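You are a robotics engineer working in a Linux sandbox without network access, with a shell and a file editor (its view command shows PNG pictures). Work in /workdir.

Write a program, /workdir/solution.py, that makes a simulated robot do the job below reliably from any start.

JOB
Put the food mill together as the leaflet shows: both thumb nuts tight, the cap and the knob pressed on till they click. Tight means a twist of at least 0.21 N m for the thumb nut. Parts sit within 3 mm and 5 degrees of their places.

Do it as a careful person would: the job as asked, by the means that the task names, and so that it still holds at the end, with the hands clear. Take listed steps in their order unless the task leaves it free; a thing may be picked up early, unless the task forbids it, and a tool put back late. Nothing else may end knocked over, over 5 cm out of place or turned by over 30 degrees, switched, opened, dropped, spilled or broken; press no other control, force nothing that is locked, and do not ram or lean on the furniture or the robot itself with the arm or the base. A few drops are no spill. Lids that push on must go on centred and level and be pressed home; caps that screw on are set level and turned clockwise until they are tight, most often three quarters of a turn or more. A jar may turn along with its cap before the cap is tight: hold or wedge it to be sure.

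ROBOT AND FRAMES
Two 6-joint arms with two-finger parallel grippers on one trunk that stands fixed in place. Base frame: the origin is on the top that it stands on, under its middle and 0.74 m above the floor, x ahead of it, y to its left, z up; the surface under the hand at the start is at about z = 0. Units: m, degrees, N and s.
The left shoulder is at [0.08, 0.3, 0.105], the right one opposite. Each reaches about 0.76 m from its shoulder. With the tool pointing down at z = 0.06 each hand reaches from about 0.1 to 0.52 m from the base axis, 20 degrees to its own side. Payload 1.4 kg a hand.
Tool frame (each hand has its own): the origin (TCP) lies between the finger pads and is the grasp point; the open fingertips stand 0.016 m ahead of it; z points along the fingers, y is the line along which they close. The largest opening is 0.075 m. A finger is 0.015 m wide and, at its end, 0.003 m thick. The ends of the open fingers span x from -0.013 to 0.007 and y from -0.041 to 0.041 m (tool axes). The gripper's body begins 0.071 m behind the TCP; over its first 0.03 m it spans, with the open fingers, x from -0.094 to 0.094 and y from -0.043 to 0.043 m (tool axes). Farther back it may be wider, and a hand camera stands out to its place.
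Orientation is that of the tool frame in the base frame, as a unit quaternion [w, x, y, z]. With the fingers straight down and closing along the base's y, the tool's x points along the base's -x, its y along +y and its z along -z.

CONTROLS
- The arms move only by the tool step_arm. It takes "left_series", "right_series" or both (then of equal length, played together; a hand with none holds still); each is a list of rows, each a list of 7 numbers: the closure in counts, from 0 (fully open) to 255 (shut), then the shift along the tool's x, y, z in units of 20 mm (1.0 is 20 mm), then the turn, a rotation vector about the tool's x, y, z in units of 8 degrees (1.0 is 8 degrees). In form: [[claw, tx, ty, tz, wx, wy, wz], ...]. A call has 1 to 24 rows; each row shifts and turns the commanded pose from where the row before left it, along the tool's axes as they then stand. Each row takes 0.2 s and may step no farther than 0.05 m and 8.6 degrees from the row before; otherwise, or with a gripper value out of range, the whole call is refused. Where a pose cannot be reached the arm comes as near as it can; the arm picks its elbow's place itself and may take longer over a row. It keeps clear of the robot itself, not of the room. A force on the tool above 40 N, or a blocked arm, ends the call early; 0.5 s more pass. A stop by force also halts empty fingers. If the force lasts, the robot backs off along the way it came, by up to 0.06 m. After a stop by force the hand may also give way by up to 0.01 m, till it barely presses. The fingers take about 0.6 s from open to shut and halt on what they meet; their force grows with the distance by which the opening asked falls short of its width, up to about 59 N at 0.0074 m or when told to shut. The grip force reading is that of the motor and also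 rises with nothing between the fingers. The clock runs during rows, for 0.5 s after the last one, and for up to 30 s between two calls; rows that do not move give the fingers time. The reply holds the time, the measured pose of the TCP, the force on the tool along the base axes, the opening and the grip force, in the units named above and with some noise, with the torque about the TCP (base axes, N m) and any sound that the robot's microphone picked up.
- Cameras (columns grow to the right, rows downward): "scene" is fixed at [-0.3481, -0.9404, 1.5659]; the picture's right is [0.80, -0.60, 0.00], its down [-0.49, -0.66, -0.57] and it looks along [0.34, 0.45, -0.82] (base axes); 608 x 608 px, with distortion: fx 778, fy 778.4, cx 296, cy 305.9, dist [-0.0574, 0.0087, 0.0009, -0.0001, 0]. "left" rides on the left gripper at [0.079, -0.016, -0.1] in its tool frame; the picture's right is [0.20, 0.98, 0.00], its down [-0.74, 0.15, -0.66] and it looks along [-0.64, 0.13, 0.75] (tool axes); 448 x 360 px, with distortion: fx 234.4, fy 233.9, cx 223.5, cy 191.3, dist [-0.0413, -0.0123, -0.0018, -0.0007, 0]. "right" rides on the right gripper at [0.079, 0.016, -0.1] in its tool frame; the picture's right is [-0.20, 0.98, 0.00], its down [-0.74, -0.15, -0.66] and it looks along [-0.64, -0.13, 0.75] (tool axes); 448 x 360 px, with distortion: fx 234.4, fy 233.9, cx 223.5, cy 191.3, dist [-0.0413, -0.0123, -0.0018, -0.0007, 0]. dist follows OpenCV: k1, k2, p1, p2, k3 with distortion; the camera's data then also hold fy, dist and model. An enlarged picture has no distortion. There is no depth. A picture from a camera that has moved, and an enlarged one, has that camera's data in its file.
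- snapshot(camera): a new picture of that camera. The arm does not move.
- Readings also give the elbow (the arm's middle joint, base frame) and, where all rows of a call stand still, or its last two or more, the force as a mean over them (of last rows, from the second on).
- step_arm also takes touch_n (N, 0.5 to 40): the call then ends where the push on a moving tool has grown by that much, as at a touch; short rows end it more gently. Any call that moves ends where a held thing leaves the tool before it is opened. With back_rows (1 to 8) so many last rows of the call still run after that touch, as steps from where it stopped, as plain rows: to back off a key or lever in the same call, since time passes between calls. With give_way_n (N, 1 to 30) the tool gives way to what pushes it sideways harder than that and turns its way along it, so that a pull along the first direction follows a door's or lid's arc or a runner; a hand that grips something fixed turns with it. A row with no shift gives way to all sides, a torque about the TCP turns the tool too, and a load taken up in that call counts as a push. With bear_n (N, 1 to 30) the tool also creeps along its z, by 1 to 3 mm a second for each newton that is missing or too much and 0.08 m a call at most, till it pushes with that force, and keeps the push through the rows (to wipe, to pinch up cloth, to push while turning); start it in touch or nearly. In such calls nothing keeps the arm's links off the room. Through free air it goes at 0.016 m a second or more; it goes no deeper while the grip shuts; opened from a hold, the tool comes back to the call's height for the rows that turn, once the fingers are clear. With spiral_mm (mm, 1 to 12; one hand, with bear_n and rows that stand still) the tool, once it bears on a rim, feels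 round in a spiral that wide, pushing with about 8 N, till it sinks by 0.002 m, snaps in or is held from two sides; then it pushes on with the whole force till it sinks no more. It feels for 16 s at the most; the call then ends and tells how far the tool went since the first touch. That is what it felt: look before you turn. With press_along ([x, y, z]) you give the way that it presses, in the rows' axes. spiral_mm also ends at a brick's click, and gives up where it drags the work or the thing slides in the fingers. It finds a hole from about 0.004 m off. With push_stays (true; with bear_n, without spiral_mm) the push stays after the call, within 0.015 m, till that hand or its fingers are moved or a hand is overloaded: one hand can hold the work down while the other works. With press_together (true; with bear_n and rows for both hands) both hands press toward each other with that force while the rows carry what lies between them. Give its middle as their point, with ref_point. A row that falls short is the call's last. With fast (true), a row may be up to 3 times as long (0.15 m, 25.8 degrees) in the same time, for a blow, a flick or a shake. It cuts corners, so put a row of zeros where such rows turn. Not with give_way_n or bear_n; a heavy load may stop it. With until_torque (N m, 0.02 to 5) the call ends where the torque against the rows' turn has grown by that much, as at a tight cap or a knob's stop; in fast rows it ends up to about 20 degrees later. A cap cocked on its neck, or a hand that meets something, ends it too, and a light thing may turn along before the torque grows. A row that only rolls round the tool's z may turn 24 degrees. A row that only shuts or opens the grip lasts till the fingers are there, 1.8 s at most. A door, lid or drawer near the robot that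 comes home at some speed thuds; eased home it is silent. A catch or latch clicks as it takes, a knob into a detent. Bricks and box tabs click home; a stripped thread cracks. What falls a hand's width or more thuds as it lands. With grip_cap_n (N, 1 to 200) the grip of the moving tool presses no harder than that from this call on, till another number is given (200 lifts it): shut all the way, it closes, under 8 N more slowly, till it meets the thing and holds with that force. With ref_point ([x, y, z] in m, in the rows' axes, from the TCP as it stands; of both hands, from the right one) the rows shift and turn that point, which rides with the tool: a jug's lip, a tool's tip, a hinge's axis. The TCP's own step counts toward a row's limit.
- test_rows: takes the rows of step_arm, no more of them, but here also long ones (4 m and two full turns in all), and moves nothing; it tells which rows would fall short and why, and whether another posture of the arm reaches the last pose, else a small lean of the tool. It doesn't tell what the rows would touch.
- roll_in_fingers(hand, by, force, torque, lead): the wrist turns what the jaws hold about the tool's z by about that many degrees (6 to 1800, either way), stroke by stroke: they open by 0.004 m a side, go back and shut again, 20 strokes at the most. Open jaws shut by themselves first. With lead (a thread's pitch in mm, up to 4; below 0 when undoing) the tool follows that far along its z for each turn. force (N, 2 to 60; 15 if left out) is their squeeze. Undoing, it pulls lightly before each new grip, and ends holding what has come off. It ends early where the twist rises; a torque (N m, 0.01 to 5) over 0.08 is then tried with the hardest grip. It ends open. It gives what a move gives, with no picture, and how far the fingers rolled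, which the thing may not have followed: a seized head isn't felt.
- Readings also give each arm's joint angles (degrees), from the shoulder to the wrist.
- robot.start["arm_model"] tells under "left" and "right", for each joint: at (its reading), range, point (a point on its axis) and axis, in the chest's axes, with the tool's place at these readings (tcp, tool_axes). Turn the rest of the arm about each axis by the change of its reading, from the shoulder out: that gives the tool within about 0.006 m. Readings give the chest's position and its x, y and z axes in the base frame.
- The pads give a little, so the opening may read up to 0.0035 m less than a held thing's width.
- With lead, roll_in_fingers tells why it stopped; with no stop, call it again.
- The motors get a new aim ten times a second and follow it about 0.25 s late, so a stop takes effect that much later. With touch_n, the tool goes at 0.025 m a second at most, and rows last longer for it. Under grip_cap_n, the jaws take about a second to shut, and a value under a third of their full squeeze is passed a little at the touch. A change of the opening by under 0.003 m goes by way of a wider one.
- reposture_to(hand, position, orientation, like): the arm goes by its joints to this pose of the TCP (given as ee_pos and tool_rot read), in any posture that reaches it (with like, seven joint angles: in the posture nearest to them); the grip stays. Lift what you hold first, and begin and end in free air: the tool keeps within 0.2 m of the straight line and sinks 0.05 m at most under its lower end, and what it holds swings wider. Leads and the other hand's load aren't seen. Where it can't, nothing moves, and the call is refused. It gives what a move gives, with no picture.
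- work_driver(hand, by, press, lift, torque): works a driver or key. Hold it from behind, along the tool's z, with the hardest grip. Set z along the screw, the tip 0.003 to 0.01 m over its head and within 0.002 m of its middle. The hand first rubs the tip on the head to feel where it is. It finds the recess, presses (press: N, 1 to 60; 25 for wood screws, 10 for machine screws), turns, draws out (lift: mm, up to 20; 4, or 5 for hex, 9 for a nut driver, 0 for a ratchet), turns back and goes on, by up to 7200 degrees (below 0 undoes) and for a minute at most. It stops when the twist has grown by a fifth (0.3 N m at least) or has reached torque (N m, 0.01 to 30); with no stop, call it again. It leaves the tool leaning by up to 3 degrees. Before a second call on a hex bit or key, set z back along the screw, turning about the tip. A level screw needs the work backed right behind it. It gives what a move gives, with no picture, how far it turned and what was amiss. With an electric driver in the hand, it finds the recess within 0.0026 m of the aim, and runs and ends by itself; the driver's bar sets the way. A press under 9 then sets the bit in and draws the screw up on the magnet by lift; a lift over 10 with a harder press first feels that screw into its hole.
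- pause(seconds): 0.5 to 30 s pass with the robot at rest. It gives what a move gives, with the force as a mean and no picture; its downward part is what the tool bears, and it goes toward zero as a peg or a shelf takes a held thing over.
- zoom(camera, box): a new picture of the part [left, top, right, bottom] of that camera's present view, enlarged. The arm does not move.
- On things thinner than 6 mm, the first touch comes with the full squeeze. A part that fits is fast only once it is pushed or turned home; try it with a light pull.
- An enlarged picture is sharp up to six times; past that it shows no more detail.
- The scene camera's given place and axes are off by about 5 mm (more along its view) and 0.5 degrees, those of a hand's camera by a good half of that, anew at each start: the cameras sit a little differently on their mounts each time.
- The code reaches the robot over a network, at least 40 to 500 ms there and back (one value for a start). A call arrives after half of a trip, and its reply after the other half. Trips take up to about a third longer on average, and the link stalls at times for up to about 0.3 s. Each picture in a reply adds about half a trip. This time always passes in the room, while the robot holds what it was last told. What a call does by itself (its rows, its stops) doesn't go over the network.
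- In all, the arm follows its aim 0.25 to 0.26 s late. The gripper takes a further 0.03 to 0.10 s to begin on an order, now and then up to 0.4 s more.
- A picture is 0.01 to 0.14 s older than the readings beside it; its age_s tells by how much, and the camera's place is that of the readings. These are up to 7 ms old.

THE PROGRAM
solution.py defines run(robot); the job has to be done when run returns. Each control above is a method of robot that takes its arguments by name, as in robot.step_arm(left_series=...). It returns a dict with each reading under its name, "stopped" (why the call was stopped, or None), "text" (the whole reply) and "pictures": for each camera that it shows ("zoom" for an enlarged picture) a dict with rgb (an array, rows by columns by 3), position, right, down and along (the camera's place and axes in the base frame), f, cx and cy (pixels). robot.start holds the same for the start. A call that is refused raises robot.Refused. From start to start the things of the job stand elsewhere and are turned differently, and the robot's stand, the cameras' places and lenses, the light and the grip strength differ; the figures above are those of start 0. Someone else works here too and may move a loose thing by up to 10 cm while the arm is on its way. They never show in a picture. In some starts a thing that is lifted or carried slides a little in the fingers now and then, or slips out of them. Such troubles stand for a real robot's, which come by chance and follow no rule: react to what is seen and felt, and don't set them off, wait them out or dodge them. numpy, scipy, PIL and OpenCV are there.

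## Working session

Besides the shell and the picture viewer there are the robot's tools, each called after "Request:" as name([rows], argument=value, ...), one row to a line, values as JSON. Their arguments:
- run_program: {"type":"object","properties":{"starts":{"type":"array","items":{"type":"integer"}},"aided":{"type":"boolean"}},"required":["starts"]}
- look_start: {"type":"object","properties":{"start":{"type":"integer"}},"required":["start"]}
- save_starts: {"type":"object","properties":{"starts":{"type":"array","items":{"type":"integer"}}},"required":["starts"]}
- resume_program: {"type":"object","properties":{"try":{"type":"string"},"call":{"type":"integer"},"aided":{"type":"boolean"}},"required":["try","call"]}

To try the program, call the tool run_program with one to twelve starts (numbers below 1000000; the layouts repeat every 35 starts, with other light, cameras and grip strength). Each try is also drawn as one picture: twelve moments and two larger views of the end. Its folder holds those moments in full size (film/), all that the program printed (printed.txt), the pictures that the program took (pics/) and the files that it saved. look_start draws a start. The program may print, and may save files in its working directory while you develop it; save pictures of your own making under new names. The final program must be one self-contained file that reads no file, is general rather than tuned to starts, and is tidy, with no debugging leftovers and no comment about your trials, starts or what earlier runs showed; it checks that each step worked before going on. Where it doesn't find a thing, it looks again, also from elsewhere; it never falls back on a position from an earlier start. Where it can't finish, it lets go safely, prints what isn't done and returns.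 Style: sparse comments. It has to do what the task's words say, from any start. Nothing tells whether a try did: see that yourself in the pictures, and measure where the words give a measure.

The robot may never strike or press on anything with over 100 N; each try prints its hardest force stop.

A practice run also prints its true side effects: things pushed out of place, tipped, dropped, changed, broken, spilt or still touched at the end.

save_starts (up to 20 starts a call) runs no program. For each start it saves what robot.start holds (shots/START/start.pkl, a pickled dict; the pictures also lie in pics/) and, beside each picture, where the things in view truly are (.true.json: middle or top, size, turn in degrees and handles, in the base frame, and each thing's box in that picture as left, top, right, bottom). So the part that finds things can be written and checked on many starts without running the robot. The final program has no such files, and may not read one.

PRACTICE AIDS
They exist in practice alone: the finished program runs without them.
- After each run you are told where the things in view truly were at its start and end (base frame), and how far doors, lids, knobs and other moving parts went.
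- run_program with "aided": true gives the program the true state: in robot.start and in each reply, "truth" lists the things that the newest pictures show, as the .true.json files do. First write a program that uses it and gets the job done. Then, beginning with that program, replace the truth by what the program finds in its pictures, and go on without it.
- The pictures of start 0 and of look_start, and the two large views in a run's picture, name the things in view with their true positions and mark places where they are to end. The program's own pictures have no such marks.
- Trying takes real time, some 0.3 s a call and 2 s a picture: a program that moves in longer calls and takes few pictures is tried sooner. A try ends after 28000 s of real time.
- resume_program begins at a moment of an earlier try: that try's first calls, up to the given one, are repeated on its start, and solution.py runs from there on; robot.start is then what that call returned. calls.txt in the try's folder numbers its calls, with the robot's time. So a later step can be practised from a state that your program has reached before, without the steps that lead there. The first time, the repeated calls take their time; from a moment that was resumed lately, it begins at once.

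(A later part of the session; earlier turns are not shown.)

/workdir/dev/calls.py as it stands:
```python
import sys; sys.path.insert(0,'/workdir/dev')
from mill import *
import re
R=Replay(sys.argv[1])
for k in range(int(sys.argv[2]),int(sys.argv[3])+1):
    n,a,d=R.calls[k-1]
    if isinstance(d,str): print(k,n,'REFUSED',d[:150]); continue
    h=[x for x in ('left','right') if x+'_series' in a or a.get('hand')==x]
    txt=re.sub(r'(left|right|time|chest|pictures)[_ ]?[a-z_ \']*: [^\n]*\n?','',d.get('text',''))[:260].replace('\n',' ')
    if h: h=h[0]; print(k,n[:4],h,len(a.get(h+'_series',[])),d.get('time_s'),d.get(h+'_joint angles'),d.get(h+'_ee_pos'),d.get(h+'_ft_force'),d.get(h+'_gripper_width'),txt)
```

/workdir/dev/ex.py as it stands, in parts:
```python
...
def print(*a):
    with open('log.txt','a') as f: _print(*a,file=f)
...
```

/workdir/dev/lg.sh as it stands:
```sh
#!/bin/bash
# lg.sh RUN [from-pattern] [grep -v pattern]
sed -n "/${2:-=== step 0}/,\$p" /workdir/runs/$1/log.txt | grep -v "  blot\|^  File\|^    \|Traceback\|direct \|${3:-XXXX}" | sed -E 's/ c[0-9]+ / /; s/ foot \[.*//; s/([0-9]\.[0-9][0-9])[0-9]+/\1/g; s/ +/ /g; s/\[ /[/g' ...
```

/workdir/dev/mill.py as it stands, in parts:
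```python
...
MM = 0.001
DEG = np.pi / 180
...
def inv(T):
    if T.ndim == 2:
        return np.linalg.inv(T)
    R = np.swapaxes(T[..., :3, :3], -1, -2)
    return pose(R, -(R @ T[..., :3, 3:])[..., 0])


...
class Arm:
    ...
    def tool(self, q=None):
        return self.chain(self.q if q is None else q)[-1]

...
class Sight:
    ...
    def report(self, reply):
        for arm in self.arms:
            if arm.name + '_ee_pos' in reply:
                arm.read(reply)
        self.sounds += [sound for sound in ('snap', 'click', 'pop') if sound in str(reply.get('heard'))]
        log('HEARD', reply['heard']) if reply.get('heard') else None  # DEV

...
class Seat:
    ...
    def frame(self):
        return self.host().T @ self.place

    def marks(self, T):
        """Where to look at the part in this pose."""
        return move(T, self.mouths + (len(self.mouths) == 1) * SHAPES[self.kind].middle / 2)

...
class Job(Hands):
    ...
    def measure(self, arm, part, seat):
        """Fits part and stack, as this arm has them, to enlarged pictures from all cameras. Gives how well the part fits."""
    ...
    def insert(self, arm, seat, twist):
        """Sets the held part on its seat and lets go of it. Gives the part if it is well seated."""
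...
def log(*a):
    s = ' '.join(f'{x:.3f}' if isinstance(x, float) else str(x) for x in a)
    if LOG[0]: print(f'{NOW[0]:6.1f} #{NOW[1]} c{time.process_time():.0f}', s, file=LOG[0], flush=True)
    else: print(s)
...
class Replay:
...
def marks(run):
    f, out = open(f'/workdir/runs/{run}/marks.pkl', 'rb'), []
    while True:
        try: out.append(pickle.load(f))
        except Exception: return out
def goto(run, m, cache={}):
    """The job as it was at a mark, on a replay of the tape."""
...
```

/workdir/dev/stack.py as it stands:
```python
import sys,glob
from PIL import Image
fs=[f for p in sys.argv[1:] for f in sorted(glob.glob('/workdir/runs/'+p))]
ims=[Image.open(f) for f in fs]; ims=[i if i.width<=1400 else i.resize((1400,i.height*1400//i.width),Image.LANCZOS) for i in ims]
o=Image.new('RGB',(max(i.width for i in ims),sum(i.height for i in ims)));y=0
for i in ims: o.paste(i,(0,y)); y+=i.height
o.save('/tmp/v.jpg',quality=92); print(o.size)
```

```bash
cd /workdir; grep -n "ground" runs/022_start10/log.txt | cut -c1-100; W=190 dev/lg.sh 022_start10 "1700.2" "held\|slid" | awk '/turned/{n++; if(n%6!=1) next} {print}' | cut -c1-190 | head -24; python dev/stack.py '022_start10/fits/0629*' '022_start10/fits/0660*' '022_start10/fits/0678*'
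```

```text
1700.2 #831 measure nut [1, 1] 0.34 0.85 moved [1.01 -1.28 -1.83] [0.30 0.27 -0.43] st [-0.6 0.7 -2.7]
1700.2 #831 seated? nut 0.34 3.38 [4.71] 2.29
1700.2 #832 stack [] [0. 0.] 0.00
1714.3 #838 measure nut [1, 1] 0.37 0.89 moved [0.35 1.47 -5. ] [-3.88 6.98 1.57 ] st [-0.4 0.8 -0.8]
1714.3 #838 stroke right 33
1734.0 #844 turned [0.7 0.6 21.8] 0.05 nut [257. -160. 146.] yaw 121.0 tilt 0 z [0.13, 0.15] ; nut [257. -364. 146.] yaw -77.0 tilt 179 z [0.13, 0.15]
1826.8 #874 turned [0.4 0.2 21.9] 0.04 nut [257. -160. 146.] yaw 121.0 tilt 0 z [0.13, 0.15] ; nut [257. -364. 146.] yaw -71.0 tilt 180 z [0.13, 0.15]
1907.2 #901 stack [np.float64(0.79)] [0.01 0.04] 0.06
1914.9 #905 measure nut [1, 1] 0.77 0.87 moved [2.67 -1.80 -5.26] [4.40 -4.44 -1.78] st [-0.9 1.3 -1. ]
1914.9 #905 stroke right 32
1932.5 #910 turned [1.4 -1.1 21.7] 0.06 nut [257. -160. 146.] yaw 121.0 tilt 0 z [0.13, 0.15] ; nut [256. -364. 146.] yaw -53.0 tilt 179 z [0.13, 0.15]
2021.5 #937 turned [2.1 -0.6 22.2] 0.02 nut [257. -160. 146.] yaw 121.0 tilt 0 z [0.13, 0.15] ; nut [257. -365. 147.] yaw -3.0 tilt 180 z [0.13, 0.15]
2111.4 #967 turned [1.9 -1. 22.5] 0.01 nut [257. -160. 146.] yaw 121.0 tilt 0 z [0.13, 0.15] ; nut [257. -364. 147.] yaw 32.0 tilt 179 z [0.13, 0.15]
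2115.9 #970 stack [np.float64(0.84)] [-0.06 -0.09 ] -0.08
2123.6 #974 measure nut [1, 1] 0.81 0.88 moved [-0.38 1.83 -0.57 ] [0.32 0.07 -0.55] st [-0.7 1.4 -0.6]
2123.6 #974 stroke right 32
2216.6 #1005 turned [2. -0.2 23.4] 0.03 nut [257. -160. 146.] yaw 121.0 tilt 0 z [0.13, 0.15] ; nut [257. -364. 148.] yaw 67.0 tilt 179 z [0.13, 0.15]
2305.9 #1035 turned [2.6 -0.9 23.8] 0.05 nut [257. -160. 146.] yaw 121.0 tilt 0 z [0.13, 0.15] ; nut [257. -364. 147.] yaw 109.0 tilt 179 z [0.13, 0.15]
2325.3 #1043 stack [np.float64(0.84)] [0.01 -0.14] 0.02
2333.0 #1047 measure nut [1, 1] 0.79 0.88 moved [-0.18 0.93 -0.51] [0.26 0.26 2.81] st [-0.8 1.5 -0.9]
2333.0 #1047 stroke right 32
2411.2 #1073 turned [2.2 -1.3 24.5] 0.02 nut [257. -160. 146.] yaw 121.0 tilt 0 z [0.13, 0.15] ; nut [257. -364. 149.] yaw 150.0 tilt 179 z [0.13, 0.15]
2500.4 #1103 turned [2.4 -0.5 26.5] 0.02 nut [257. -160. 146.] yaw 121.0 tilt 0 z [0.13, 0.15] ; nut [257. -365. 150.] yaw -177.0 tilt 179 z [0.14, 0.15]
2534.9 #1115 GAVE UP a thumb nut is not tight
(1344, 1163)
```

View /tmp/v.jpg

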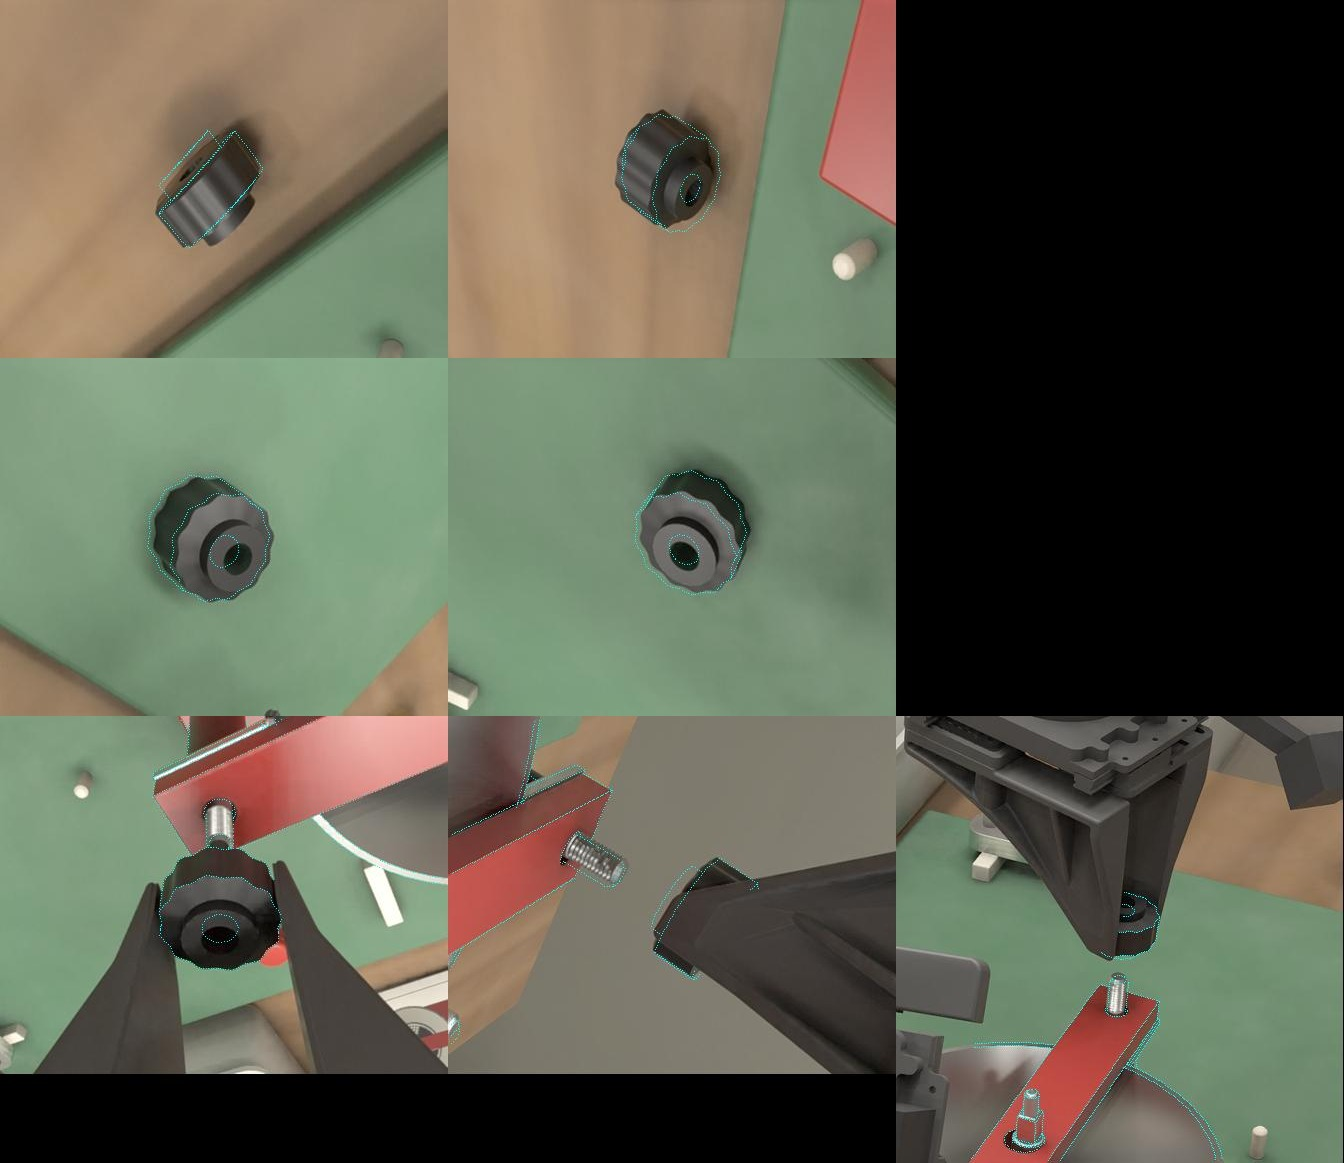

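```bash
cd /workdir; W=190 dev/lg.sh 022_start87 "=== step 8" "held\|slid" | cut -c1-170 | head -40; python dev/calls.py 022_start87 626 640
```

```text
 864.6 #573 === step 8 nut
 881.6 #582 inspect nut 0.83 [0.11 -0.00 0.01] [-1.68 0.53 2.38] 1.49
 881.6 #582 ground [5.90 5.90]
 881.6 #582 plan nut 4.20 right True pitch 0.00 False None
 887.3 #586 pregrasp nut 0.76 [2.41 -2.91 -0.00] [1.81]
 894.2 #592 at grasp [-0.69 1.95 1.79] [0.2 -2. 6.5]
 895.4 #593 gripped 29.00 [-1.28 2.75 1.58]
 899.1 #596 in hand nut 0.98 moved [0.87 0.33 0.97] [0.78 0.03 0.05] [0.12]
 899.1 #597 stack [np.float64(0.89)] [-0.36 -0.24] -0.01
 907.2 #601 measure nut [1, 1] 0.76 0.72 moved [-0.00 0.62 -1.01] [0.36 -0.11 0.15] st [-0. 0.3 -0.9]
 909.8 #604 measure nut [1, 1] 0.76 0.71 moved [-0.08 -0.16 0.32] [-0.07 0.00 0.04] st [0.1 0.3 -1. ]
 914.6 #608 line up 3.08 [7.79] settled 0.82
 923.6 #614 pecked 16.49 [-0. 0.6] [0.3 0.4 18.6]
 926.3 #618 measure nut [1, 1, 1] 0.77 0.81 moved [-0.9 -0.24 0.78] [-0.49 1.18 -0.11] st [0.8 1.7 -1.2]
 926.3 #618 reached 9.25
 931.4 #623 measure nut [1, 1, 1] 0.94 0.76 moved [-0.02 0.34 -0.43] [0.56 -0.22 -0.02] st [0.6 2.3 -1.4]
 931.4 #623 seated? nut 0.94 0.92 [8.80] 0.95
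 931.4 #624 stack [np.float64(0.87)] [-0.11 0.08] 0.14
 940.2 #629 measure nut [1, 1] 0.96 0.87 moved [0.01 1.05 -1.02] [-0.38 -0.80 0.25] st [0.4 1.3 -1.3]
 940.2 #629 stroke right 33
 951.8 #634 TROUBLE the fingers missed the nut
 955.2 #637 stack [np.float64(0.86)] [0.97 0.17] -0.14
 961.7 #641 measure nut [1, 1] 0.90 0.80 moved [-0.39 -0.23 -0.65] [0.01 -0.05 4.27] st [-0.5 0. -0.7]
 961.7 #641 stroke right 33
 973.4 #646 TROUBLE the fingers missed the nut
 976.9 #649 stack [np.float64(0.87)] [0.06 -0.06] -0.08
 983.3 #653 measure nut [1, 1] 0.93 0.77 moved [1.22 -0.14 -0.50] [-0.41 0.05 -3.39] st [-0.5 -0. -0.5]
 983.3 #653 stroke right 33
 995.2 #658 TROUBLE the fingers missed the nut
 998.7 #661 stack [np.float64(0.86)] [0.01 -0.04] -0.01
1005.2 #665 measure nut [1, 1] 0.95 0.80 moved [1.26 -0.02 -0.68] [-0.55 0.15 -0.84] st [-0.5 0.3 -0.8]
1005.2 #665 stroke right 33
1017.3 #670 TROUBLE the fingers missed the nut
1020.8 #672 GAVE UP a thumb nut is not tight
1028.2 #674 END
626 step right 2 938.4 [33.3, -1.6, 0.0, 87.5, 86.6, 88.1, 3.6] [0.2565, -0.1612, 0.2022] [0.4, -0.2, -1.2] 0.0498 
627 step right 6 940.2 [35.9, -1.1, 0.0, 87.6, 86.7, 89.3, -1.2] [0.2545, -0.1582, 0.2002] [-0.7, 0.1, -1.3] 0.0498 
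630 step right 10 943.6 [35.8, 3.6, 0.0, 94.6, 82.5, 89.6, -1.3] [0.2551, -0.1591, 0.1529] [1.9, 1.9, 2.9] 0.0498 
631 step right 2 944.7 [35.8, 3.6, 0.0, 94.6, 82.5, 89.6, -1.3] [0.2551, -0.1591, 0.1529] [1.8, 1.8, 3.9] 0.05 
632 step right 11 947.5 [45.6, -10.5, 0.0, 108.2, 83.9, 88.5, -111.3] [0.2484, -0.1596, 0.1496] [0.1, 1.0, 1.3] 0.0499 
633 step right 2 948.5 [44.8, -10.2, 0.0, 108.0, 84.3, 88.2, -112.4] [0.2495, -0.1618, 0.1492] [-4.6, -0.2, -2.8] 0.0499 
634 step right 2 951.8 [44.6, -10.1, 0.0, 107.9, 84.6, 85.5, -113.1] [0.2438, -0.1567, 0.1474] [-5.6, 3.5, 3.8] 0.0215 
635 step right 2 953.0 [44.7, -10.1, 0.0, 107.9, 84.0, 87.3, -113.1] [0.2493, -0.1585, 0.1486] [-3.2, 0.6, -1.5] 0.0505 
636 step right 8 955.2 [46.2, -14.7, 0.0, 102.7, 86.7, 88.5, -111.6] [0.2482, -0.1563, 0.1897] [-0.5, -0.3, -1.1] 0.0505 
638 step right 2 956.6 [46.2, -14.7, 0.0, 102.7, 86.7, 88.5, -111.6] [0.2482, -0.1562, 0.1898] [1.1, -1.6, -0.8] 0.0505 
639 step right 22 961.7 [35.9, -0.6, 0.0, 87.9, 86.9, 89.6, -1.5] [0.2544, -0.1595, 0.1971] [-2.1, 0.0, -1.4] 0.0505 
```

```bash
cd /workdir; W=190 dev/lg.sh 022_start85 "later" "held\|slid\|measure\|line up\|stack\|at grasp\|gripped\|seated\|pecked\|rubbed\|blot" | cut -c1-150 | awk '/=== step 0/{p=1} /=== step 8/{p=0} !p' | grep -v "turned\|tighten" | head -60
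```

```text
 151.2 #81 later knob 7.08 7.08
 151.2 #81 later bush 2.56 2.56
 151.2 #81 later nut 1.56 1.56
 151.2 #81 later nut inf inf
 182.5 #91 inspect nut 0.84 [0.14 -0.29 0.01] [-0.73 -0.10 3.42] 0.67
 182.5 #91 ground [3.28 3.28]
 182.5 #91 plan nut 11.02 right False pitch 14.97 True [0.14 -0.29 0.01]
 193.3 #97 pregrasp nut 0.44 [-1.23 -1.16 0.00] [4.99]
 210.8 #109 later cap 2.88 2.88
1079.7 #678 === step 8 nut
1095.3 #688 inspect nut 0.20 [0.18 -0.28 0.01] [5.65 -10.70 -14.62] 32.34
1122.5 #706 scan nut [0.34 -0.22 0.14] 0.26 [0.32 -0.30 0.13] 0.24 [0.35 -0.25 0.13] 0.26 [0.33 -0.32 0.12] 0.19 0.46
1122.5 #706 searched nut look_closely 7 []
1145.8 #717 scan nut [0.22 -0.25 0.09] 0.42 [0.22 -0.26 0.09] 0.32 [0.22 -0.24 0.09] 0.47 [0.22 -0.24 0.08] 0.41 0.46
1145.8 #717 inspect nut 0.42 [0.23 -0.24 0.08] [1.87 -7.72 -6.52] 97.59
1145.8 #717 TROUBLE there is no way to grasp the nut
1156.6 #725 scan nut [0.22 -0.25 0.09] 0.44 [0.22 -0.25 0.08] 0.35 [0.23 -0.25 0.09] 0.36 [0.22 -0.24 0.10] 0.32 0.43
1156.6 #725 inspect nut 0.38 [0.23 -0.25 0.07] [-1.39 -5.01 -6.28] 97.53
1156.6 #725 TROUBLE there is no way to grasp the nut
1177.4 #736 scan nut [0.22 -0.25 0.09] 0.36 [0.23 -0.22 0.10] 0.17 [0.22 -0.25 0.09] 0.32 [0.22 -0.25 0.09] 0.41 0.45
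1177.4 #736 inspect nut 0.45 [0.23 -0.24 0.07] [3.06 1.78 -5.28] 96.10
1177.4 #736 TROUBLE there is no way to grasp the nut
1188.2 #744 scan nut [0.22 -0.25 0.08] 0.40 [0.23 -0.25 0.09] 0.31 [0.22 -0.24 0.09 ] 0.33 [0.21 -0.25 0.09] 0.32 0.40
1188.2 #744 inspect nut 0.40 [0.23 -0.24 0.07] [0.24 -0.57 -0.49 ] 95.06
1188.2 #744 TROUBLE there is no way to grasp the nut
1204.1 #753 scan nut [0.23 -0.23 0.11] 0.16 [0.22 -0.26 0.09] 0.41 [0.22 -0.24 0.08] 0.45 [0.21 -0.25 0.10] 0.32 0.45
1204.1 #753 inspect nut 0.40 [0.23 -0.24 0.07] [-2.24 -0.28 6.03] 96.22
1234.8 #770 scan nut [0.22 -0.25 0.09] 0.43 [0.34 -0.25 0.13] 0.22 [0.34 -0.23 0.14] 0.20 [0.22 -0.25 0.10] 0.46 0.51
1234.8 #770 searched nut look_closely 8 []
1252.4 #780 scan nut [0.22 -0.25 0.09] 0.40 [0.22 -0.24 0.08] 0.41 [0.21 -0.25 0.09] 0.41 [0.21 -0.25 0.09] 0.35 0.48
1252.4 #780 inspect nut 0.38 [0.22 -0.24 0.08] [1.77 -3.11 -4.82] 97.17
1274.2 #792 searched nut look_around 15 [('nut', 1)]
1363.7 #838 searched nut look_around 33 []
1380.3 #846 inspect nut 0.16 [0.48 -0.46 0.01] [-0.90 -1.86 0.49] 34.50
1416.9 #866 scan nut [0.21 -0.39 0.03] 0.10 [0.07 -0.20 0.01] 0.13 [0.07 -0.21 0.01] 0.12 [0.21 -0.39 0.03] 0.11 0.13
1416.9 #866 searched nut look_closely 40 [('nut', 1)]
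1440.9 #875 inspect nut 0.76 [0.26 -0.73 0.01] [-0.37 0.43 1.18] 1.72
1440.9 #875 ground [6.02 6.02]
1440.9 #875 plan nut 5.14 right True pitch 7.50 False [0.26 -0.73 0.01]
1447.5 #878 pregrasp nut 0.75 [2.18 1.60 -0. ] [3.09]
1459.8 #887 in hand nut 0.94 moved [-0.03 0.07 2.07 ] [0.59 -0.18 0.35 ] [0.22]
1506.4 #922 reached 9.07
1521.8 #934 stroke right 33
1689.8 #996 TRUE nut [257. -160. 146.] yaw 170.0 tilt 0 z [0.13, 0.15] ; nut [85. -279. 9.] yaw 55.0 tilt 180 z [0.0, 0.01]
1689.8 #996 === step 9 nut
1710.6 #1011 scan nut [0.32 -0.32 0.13] 0.22 [0.22 -0.25 0.08] 0.49 [0.34 -0.24 0.13] 0.22 [0.35 -0.27 0.13] 0.22 0.48
1710.6 #1011 searched nut look_closely 5 []
1724.7 #1019 inspect nut 0.37 [0.22 -0.25 0.08] [-0.24 1.24 0.59] 87.68
1750.2 #1034 searched nut look_around 12 [('nut', 1)]
1823.8 #1075 searched nut look_around 30 []
1846.4 #1086 inspect nut 0.01 [0.04 0.15 0.01] [11.39 -2.81 -1.51] 89.75
1882.0 #1106 scan nut [0.22 -0.25 0.09] 0.44 [0.34 -0.27 0.13] 0.22 [0.35 -0.26 0.13] 0.19 [0.22 -0.25 0.08] 0.48 0.47
1882.0 #1106 searched nut look_closely 37 []
1904.4 #1118 scan nut [0.22 -0.25 0.08] 0.34 [0.22 -0.24 0.08] 0.40 [0.23 -0.24 0.10] 0.31 [0.22 -0.25 0.11] 0.28 0.39
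1904.4 #1118 inspect nut 0.35 [0.22 -0.25 0.08] [-0.02 0.62 -0.53] 73.65
1926.1 #1127 searched nut look_around 42 []
1951.5 #1140 inspect nut 0.27 [0.08 -0.28 0.00] [-1.50 -0.52 0.10] 0.79
1986.3 #1160 scan nut [0.34 -0.24 0.13] 0.24 [0.33 -0.20 0.12] 0.20 [0.33 -0.32 0.12] 0.21 [0.34 -0.24 0.14] 0.22 0.25
1986.3 #1160 searched nut look_closely 49 [('nut', 1)]
2015.9 #1168 searched nut look_around 52 [('nut', 1)]
```

```bash
cd /workdir; grep "cal \|lens" runs/022_start87/log.txt | cut -c1-220; ls runs/022_start87/film; python dev/calls.py 022_start87 641 660 | cut -c1-170; python - <<'E'
import sys; sys.path.insert(0,'/workdir/dev')
from mill import *
R=Replay('022_start87')
print(R.calls[633][1]); print(R.calls[633][2]['text'][:900])
for k in (628,633,634,635,640): print(k,[ (t['name'],t['centre'],t.get('tilt')) for t in R.calls[k][2].get('truth',[]) if 'nut' in t['name']])
E
```

```text
  33.0 #19 c2 lens left [ 1.333 -1.269 -1.769] 0.607
  56.1 #32 c3 lens right [ 0.876  0.689 -1.37 ] 0.535
  61.1 #34 c3 cal (40, 28) [-0.9  1.8  0.2 -1.7 -2.2  0.4 -1.8  4.5 -1.7] [ 0.2  0.1 -0.7  0.2  0.8 -0.1  1.8 -4.1  8.1] [ 0.258 -0.266 -0.   ] -90.185 0.422
  61.1 #34 c4 cal (20, 14) [-0.7  2.5  0.3 -2.1 -2.2  0.9 -1.8  5.2 -1.4] [ 0.1  0.4 -0.5  0.   0.7 -0.3  1.8 -5.3  7.6] [ 0.258 -0.266 -0.   ] -90.153 0.458
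  61.1 #34 c4 cal (7, 4) [-0.6  0.6  0.6 -1.8 -1.9  1.7  0.9  3.5 -5.8] [ 0.5 -0.1 -0.3 -0.3  0.9  0.  -0.6 -3.   4.5] [ 0.257 -0.266 -0.   ] -90.049 0.571
 165.7 #88 c7 cal (16, 10) [-0.4  0.4 -0.2  0.3 -1.3  1.5  0.4  0.9  0.6] [ 0.7  0.8  0.3 -1.   0.7 -0.4 -0.9 -1.5  4.4] [ 0.256 -0.264 -0.   ] -89.570 0.397
 165.7 #88 c7 cal (7, 5) [-0.3  0.   1.3 -1.  -1.5  1.8 -0.4  2.5 -0.1] [-0.   0.1 -0.4 -0.2  0.6 -0.5  0.2 -2.4  3.4] [ 0.258 -0.263 -0.   ] -89.994 0.519
 165.7 #88 c8 cal (4, 3) [-0.2  0.   1.1 -0.8 -1.5  1.8 -0.7  2.5 -0.7] [-0.1  0.  -0.7  0.   0.7 -0.3  0.6 -2.6  3.5] [ 0.258 -0.264 -0.   ] -90.050 0.531
00_0s.png
01_38s.png
02_77s.png
03_105s.png
04_149s.png
05_238s.png
06_333s.png
07_467s.png
08_649s.png
09_761s.png
10_890s.png
11_1028s.png
642 step right 10 965.0 [35.1, 4.3, 0.0, 93.9, 83.0, 89.0, -1.5] [0.2568, -0.1593, 0.1536] [0.9, 1.0, 0.7] 0.0505 
643 step right 2 966.1 [35.1, 4.3, 0.0, 93.9, 83.0, 89.0, -1.5] [0.2568, -0.1593, 0.1535] [0.2, 1.1, 0.9] 0.0505 
644 step right 11 968.9 [44.6, -9.6, 0.0, 107.2, 85.0, 87.8, -111.8] [0.2496, -0.1616, 0.1499] [0.2, 3.1, 0.5] 0.0505 
645 step right 2 970.0 [43.9, -9.5, 0.0, 107.2, 85.1, 87.5, -112.4] [0.2505, -0.1631, 0.1496] [-4.6, 2.3, 0.4] 0.0506 
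646 step right 2 973.4 [43.7, -9.5, 0.0, 107.1, 85.2, 84.7, -113.4] [0.2455, -0.1573, 0.1483] [-6.1, 1.6, -0.3] 0.0228 
647 step right 2 974.6 [43.5, -9.5, 0.0, 107.1, 84.7, 86.0, -113.5] [0.25, -0.1591, 0.149] [-3.4, 1.4, -1.2] 0.0499 
648 step right 8 976.9 [44.7, -15.3, 0.0, 103.2, 86.5, 87.2, -112.5] [0.2489, -0.1588, 0.1895] [1.4, 0.2, -0.7] 0.0499 
650 step right 2 978.3 [44.7, -15.3, 0.0, 103.1, 86.5, 87.2, -112.5] [0.2489, -0.1587, 0.1896] [1.4, -0.5, 0.1] 0.0499 
651 step right 22 983.3 [35.7, -0.8, 0.0, 88.0, 86.6, 89.5, -1.5] [0.2549, -0.1593, 0.1975] [-1.4, -1.2, -0.2] 0.0499 
654 step right 10 986.7 [35.4, 4.4, 0.0, 93.9, 83.1, 89.2, -1.5] [0.2562, -0.159, 0.1528] [0.9, 1.1, 1.3] 0.0499 
655 step right 2 987.7 [35.4, 4.4, 0.0, 93.9, 83.0, 89.2, -1.5] [0.2562, -0.159, 0.1528] [-0.4, 1.3, 2.5] 0.0499 
656 step right 11 990.6 [44.4, -9.8, 0.0, 107.5, 84.8, 87.7, -112.1] [0.2496, -0.1621, 0.1499] [-0.2, 0.3, 1.2] 0.0501 
657 step right 2 991.6 [43.8, -9.7, 0.0, 107.4, 85.0, 87.3, -112.8] [0.2502, -0.1628, 0.1493] [-4.3, 0.8, -1.9] 0.0501 
658 step right 2 995.2 [43.9, -9.6, 0.0, 107.3, 85.1, 85.0, -113.3] [0.2452, -0.1573, 0.1483] [-4.3, 1.5, 0.8] 0.0233 
659 step right 2 996.4 [43.9, -9.6, 0.0, 107.3, 84.6, 86.5, -113.3] [0.2501, -0.159, 0.1491] [-3.4, 0.7, -0.9] 0.0499 
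660 step right 8 998.7 [45.3, -15.4, 0.0, 103.2, 86.3, 87.7, -112.4] [0.2488, -0.1575, 0.1899] [-0.4, -1.1, -0.9] 0.0499 
{'right_series': [[255, 0.0, 0.0, 0.0, 0.0, 0.0, 0.0], [255, 0.0, 0.0, 0.0, 0.0, 0.0, 0.0]], 'grip_cap_n': 15}
time_s: 951.8
left_ee_pos: [0.1907, 0.3545, 0.2096]
left_tool_rot: [0.227, -0.227, 0.946, 0.035]
left_ft_force: [0.1, -0.1, 1.1]
left_mean force: [0.5, -0.09, 0.84]
left_moment: [-0.01, -0.01, -0.04]
left_gripper_width: 0.0751
left_grasp_force: 0.1
left_joint angles: [-24.8, -38.0, 0.0, 110.4, 80.9, 88.8, 2.5]
left_elbow: [-0.0716, 0.2391, 0.3123]
right_ee_pos: [0.2438, -0.1567, 0.1474]
right_tool_rot: [-0.004, 0.98, -0.193, -0.044]
right_ft_force: [-5.6, 3.5, 3.8]
right_mean force: [-4.0, 1.1, 0.11]
right_moment: [0.09, -0.16, 0.0]
right_gripper_width: 0.0215
right_grasp_force: 13.2
right_joint angles: [44.6, -10.1, 0.0, 107.9, 84.6, 85.5, -113.1]
right_elbow: [0.0405, -0.3178, 0.366]
right joints allow a turn about the tool's z of: [250.0, 0.0]
chest position: [-0.0002, 0.0001, 0.105]
chest axes: [[1.0, 0.0, 0.0001], [0.0, 1.0, 0.0], [-0.0001, 0.0, 1.0]]
628 [('thumb nut', [0.154, -0.529, 0.012], 37), ('thumb nut', [0.257, -0.16, 0.153], 0)]
633 [('thumb nut', [0.154, -0.529, 0.012], 37), ('thumb nut', [0.257, -0.16, 0.153], 0)]
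634 [('thumb nut', [0.154, -0.529, 0.012], 37), ('thumb nut', [0.257, -0.16, 0.153], 0)]
635 [('thumb nut', [0.154, -0.529, 0.012], 37), ('thumb nut', [0.257, -0.16, 0.153], 0)]
640 [('thumb nut', [0.154, -0.529, 0.012], 37), ('thumb nut', [0.257, -0.16, 0.153], 0)]
```

View /workdir/runs/022_start87/film.png

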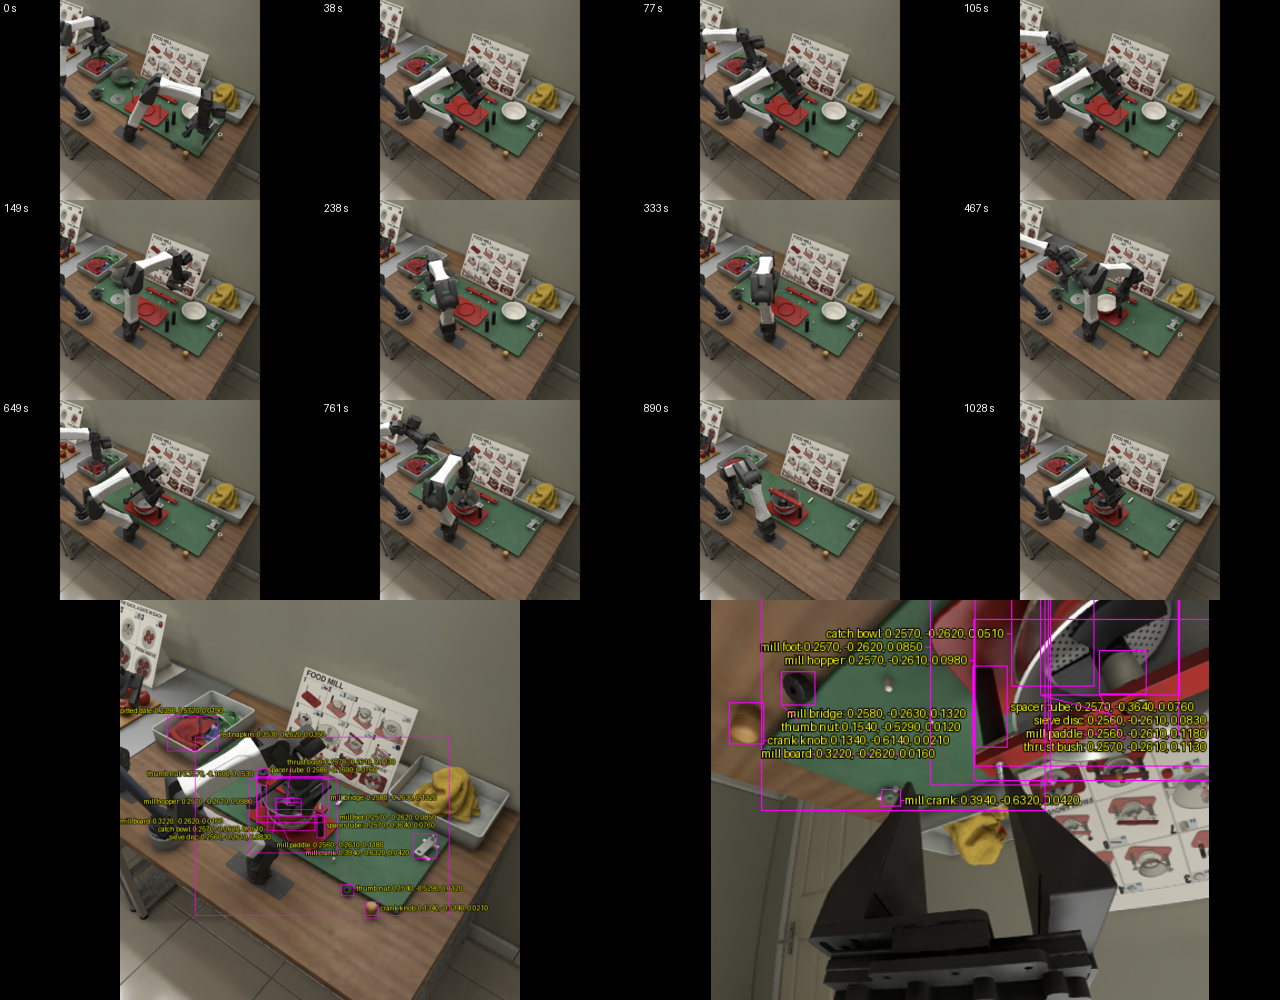

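```bash
cd /workdir; for s in 7 10 12 14 16 19 55 58 81 85 87; do echo -n "$s "; grep "cal (4, 3)" runs/022_start$s/log.txt | cut -c22-190; done; cat > /tmp/st.py <<'E'
import sys; sys.path.insert(0,'/workdir/dev')
from mill import *
import mill; mill.log=lambda *a:None
for s in sys.argv[1:]:
    run='022_start'+s; R=Replay(run)
    L=[l for l in open(f'/workdir/runs/{run}/log.txt') if ' stroke ' in l][0]; n=int(L.split('#')[1].split()[0]); name=L.split()[4]
    m=[m for m in marks(run) if m[0]>n and m[1]=='measure'][0]
    S,args=goto(run,[x for x in marks(run) if x[0]<n][-1]); S.measure(*args); a=args[0]; seat=args[2]
    print(s,name)
    for k in range(n+1,n+10):
        d=R.calls[k-1][2]; S.report(d); T=inv(seat.frame())@a.tool()
        print('  ',k,np.round(T[:3,3]/MM,1),np.round(T[:3,2]/DEG,1)[:2],np.round(a.reading/DEG,1),round(a.width/MM,1),a.force)
E
python /tmp/st.py 87 10 55
```

```text
7  3) [ 0.1  0.1  0.2 -1.8  0.8 -0.5 -0.2  0.9 -1.1] [-0.1  0.5 -1.1  5.7  2.2 -0.6  0.1 -1.  -0.6] [ 0.256 -0.262 -0.   ] -90.035 0.607
10  3) [-0.5  0.2  0.9 -1.3 -1.6 -1.9  0.6  2.2 -1.9] [ 0.6  0.  -0.2  2.1  2.7 -4.5 -0.6 -1.9  2.6] [ 0.256 -0.263 -0.   ] -90.179 0.535
12  3) [-0.6  0.3  0.9 -0.9 -2.  -2.7  0.2  0.4 -1.1] [ 0.7  0.2 -0.7  1.2  2.3 -0.1 -0.5 -0.1  1.2] [ 0.257 -0.062 -0.001] -90.137 0.667
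14  3) [ 0.5  1.2 -0.8  0.   1.3 -2.7  0.7  1.8  0.8] [-0.   0.1  0.4  1.4  0.  -4.5 -0.9 -2.1  0.4] [ 0.257 -0.262 -0.   ] -90.206 0.561
16  3) [-0.2  0.7  0.2 -2.6 -0.9 -2.  -0.2  2.6 -3.3] [ 0.1  0.5 -1.4  1.7  1.1  0.9 -0.1 -2.8  0.7] [ 0.257 -0.264 -0.   ] -90.190 0.563
19  3) [-0.6  0.9  1.  -1.2 -2.2  5.2 -1.2  0.7 -0.6] [-0.3  0.1 -0.3  1.9 -2.   1.3  0.7 -0.5  0.7] [ 0.257 -0.263 -0.   ] -89.942 0.593
55  3) [-0.1  0.5 -0.  -1.3  0.   0.7 -0.   1.5 -0.6] [ 0.2  0.1 -0.2  2.7  0.6 -1.9 -0.7 -0.7  1.1] [ 0.257 -0.263 -0.   ] -90.032 0.566
58  3) [-0.1  0.4 -0.4 -3.1 -0.   0.9 -0.  -0.1  1. ] [-0.1  0.7 -1.7  2.2 -0.1  2.2 -0.4 -0.  -0.1] [ 0.255 -0.262 -0.001] -90.233 0.525
81  3) [ 0.   0.5  0.6  3.8 -0.7  0.5  0.1  0.8  0.4] [-0.   0.2 -0.2  0.3 -1.4 -1.1 -0.1 -0.5 -1. ] [ 0.257 -0.265 -0.   ] -90.038 0.679
85  3) [ 0.1  1.4  0.4 -0.9  0.7 -4.2  0.5  0.2 -8.3] [ 0.1  0.1  0.2  1.7 -0.  -0.6 -0.7 -0.2  0.7] [ 0.255 -0.262  0.   ] -89.961 0.588
87  3) [-0.2  0.   1.1 -0.8 -1.5  1.8 -0.7  2.5 -0.7] [-0.1  0.  -0.7  0.   0.7 -0.3  0.6 -2.6  3.5] [ 0.258 -0.264 -0.   ] -90.050 0.531
87 right
   630 [-0.8 -1.9 20.9] [0.2 0.1] [35.8  3.6 94.7 82.4 -0.4 -1.3] 49.8 [1.9 1.9 2.9]
   631 [-0.8 -1.9 20.9] [0.2 0.1] [35.8  3.6 94.7 82.4 -0.4 -1.3] 50.0 [1.8 1.8 3.9]
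   632 [-1.3 -8.6 18.7] [ 0.1 -1.3] [  45.7  -10.5  108.2   83.9   -1.5 -111.2] 49.9 [0.1 1.  1.3]
   633 [ 0.9 -7.5 18.3] [ 0.2 -1.8] [  44.8  -10.2  108.    84.3   -1.8 -112.4] 49.9 [-4.6 -0.2 -2.8]
   634 [ -4.2 -13.2  16.4] [-1.5 -3.9] [  44.7  -10.1  108.    84.5   -4.5 -113. ] 21.5 [-5.6  3.5  3.8]
   635 [-2.4 -7.7 17.7] [-0.6 -2.3] [  44.7  -10.1  107.9   84.    -2.7 -113.1] 50.5 [-3.2  0.6 -1.5]
   636 [-4.2 -9.2 59.1] [-4.9  3.5] [  46.2  -14.8  102.8   86.6   -1.5 -111.6] 50.5 [-0.5 -0.3 -1.1]
   637 [-4.2 -9.2 59.1] [-4.9  3.5] [  46.2  -14.8  102.8   86.6   -1.5 -111.6] 50.5 [-0.5 -0.3 -1.1]
   638 [-4.3 -9.2 59.2] [-4.9  3.5] [  46.3  -14.7  102.8   86.6   -1.5 -111.5] 50.5 [ 1.1 -1.6 -0.8]
10 right
   539 [-0.3  0.2 23.1] [ 0.7 -0.3] [34.8  2.6 94.4 82.4 -2.8  2.8] 49.6 [2.2 0.7 0.6]
   540 [-0.2  0.1 23.2] [ 0.7 -0.2] [34.8  2.4 94.4 82.3 -2.8  2.8] 49.6 [2.4 0.  0.9]
   541 [-0.5  1.2 22.6] [ 0.  -0.2] [  44.   -11.6  107.1   83.2   -3.4 -107.9] 49.6 [0.1 1.8 0.5]
   542 [ 1.2 -0.1 22.9] [ 0.1 -0.2] [  43.9  -11.9  107.3   83.5   -3.4 -108.1] 28.9 [ 1.7  2.3 -0.1]
   543 [-0.2 -0.8 21.3] [ 0.6 -0.7] [ 24.2 -10.5 106.6  83.5  -2.8 111.8] 28.8 [ 1.5 -0.6  0.4]
   544 [-0.  -1.2 22.1] [ 0.5 -0.4] [ 24.2 -10.9 106.7  83.5  -2.8 111.9] 49.6 [2.1 0.7 0.8]
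   545 [-0.1  1.6 22.6] [ 0.2 -0.3] [  43.8  -11.4  106.9   83.4   -3.4 -108. ] 49.6 [ 0.6  0.8 -0.1]
   546 [-0.2  0.4 23.4] [-0.1  0.1] [  44.1  -11.9  107.2   83.2   -3.3 -107.9] 49.6 [1.  0.  1.6]
   547 [ 0.2 -0.4 23.4] [-0.3  0.2] [  44.1  -12.3  107.5   83.    -3.4 -107.7] 28.8 [1.2 0.7 0.8]
55 right
   540 [ 0.5 -1.6 24.7] [ 0.5 -0.5] [36.3  1.8 94.5 82.1 -0.9  1.1] 50.2 [1.3 0.5 0.9]
   541 [ 0.6 -1.6 24.6] [ 0.5 -0.5] [36.2  1.8 94.5 82.  -0.9  1. ] 50.2 [1.4 1.6 0.6]
   542 [-1.1 -1.1 24.4] [-0.4 -0.2] [  46.1  -12.3  107.    82.7   -1.5 -109.2] 50.2 [0.6 0.9 1.5]
   543 [ 0.5 -1.  22.7] [ 0.1 -0.3] [  46.   -12.3  107.4   82.7   -1.2 -109.7] 50.2 [1.7 1.5 1.2]
   544 [-0.3  0.3 22.4] [-0.3 -0.1] [  45.8  -12.3  107.5   82.3   -1.3 -109.9] 29.3 [-1.3  1.9  1.2]
   545 [-1.2 -0.6 22.3] [-0.1 -0. ] [ 25.8 -11.6 107.2  82.2  -1.  109.7] 29.2 [ 2.8  2.2 -0.2]
   546 [-0.3 -2.2 23.1] [ 0.1 -0.1] [ 25.9 -12.  107.3  82.6  -0.9 110.2] 50.0 [ 1.4 -0.1  0.7]
   547 [-1.2 -0.5 24.2] [ 0.  -0.2] [  46.2  -11.9  106.8   82.9   -1.2 -109.2] 50.0 [-0.4  0.1  0.5]
   548 [-1.2 -1.3 24.2] [-0.4  0.1] [  46.3  -12.5  107.3   82.5   -1.3 -109.3] 29.1 [0.7 0.9 0.7]
```

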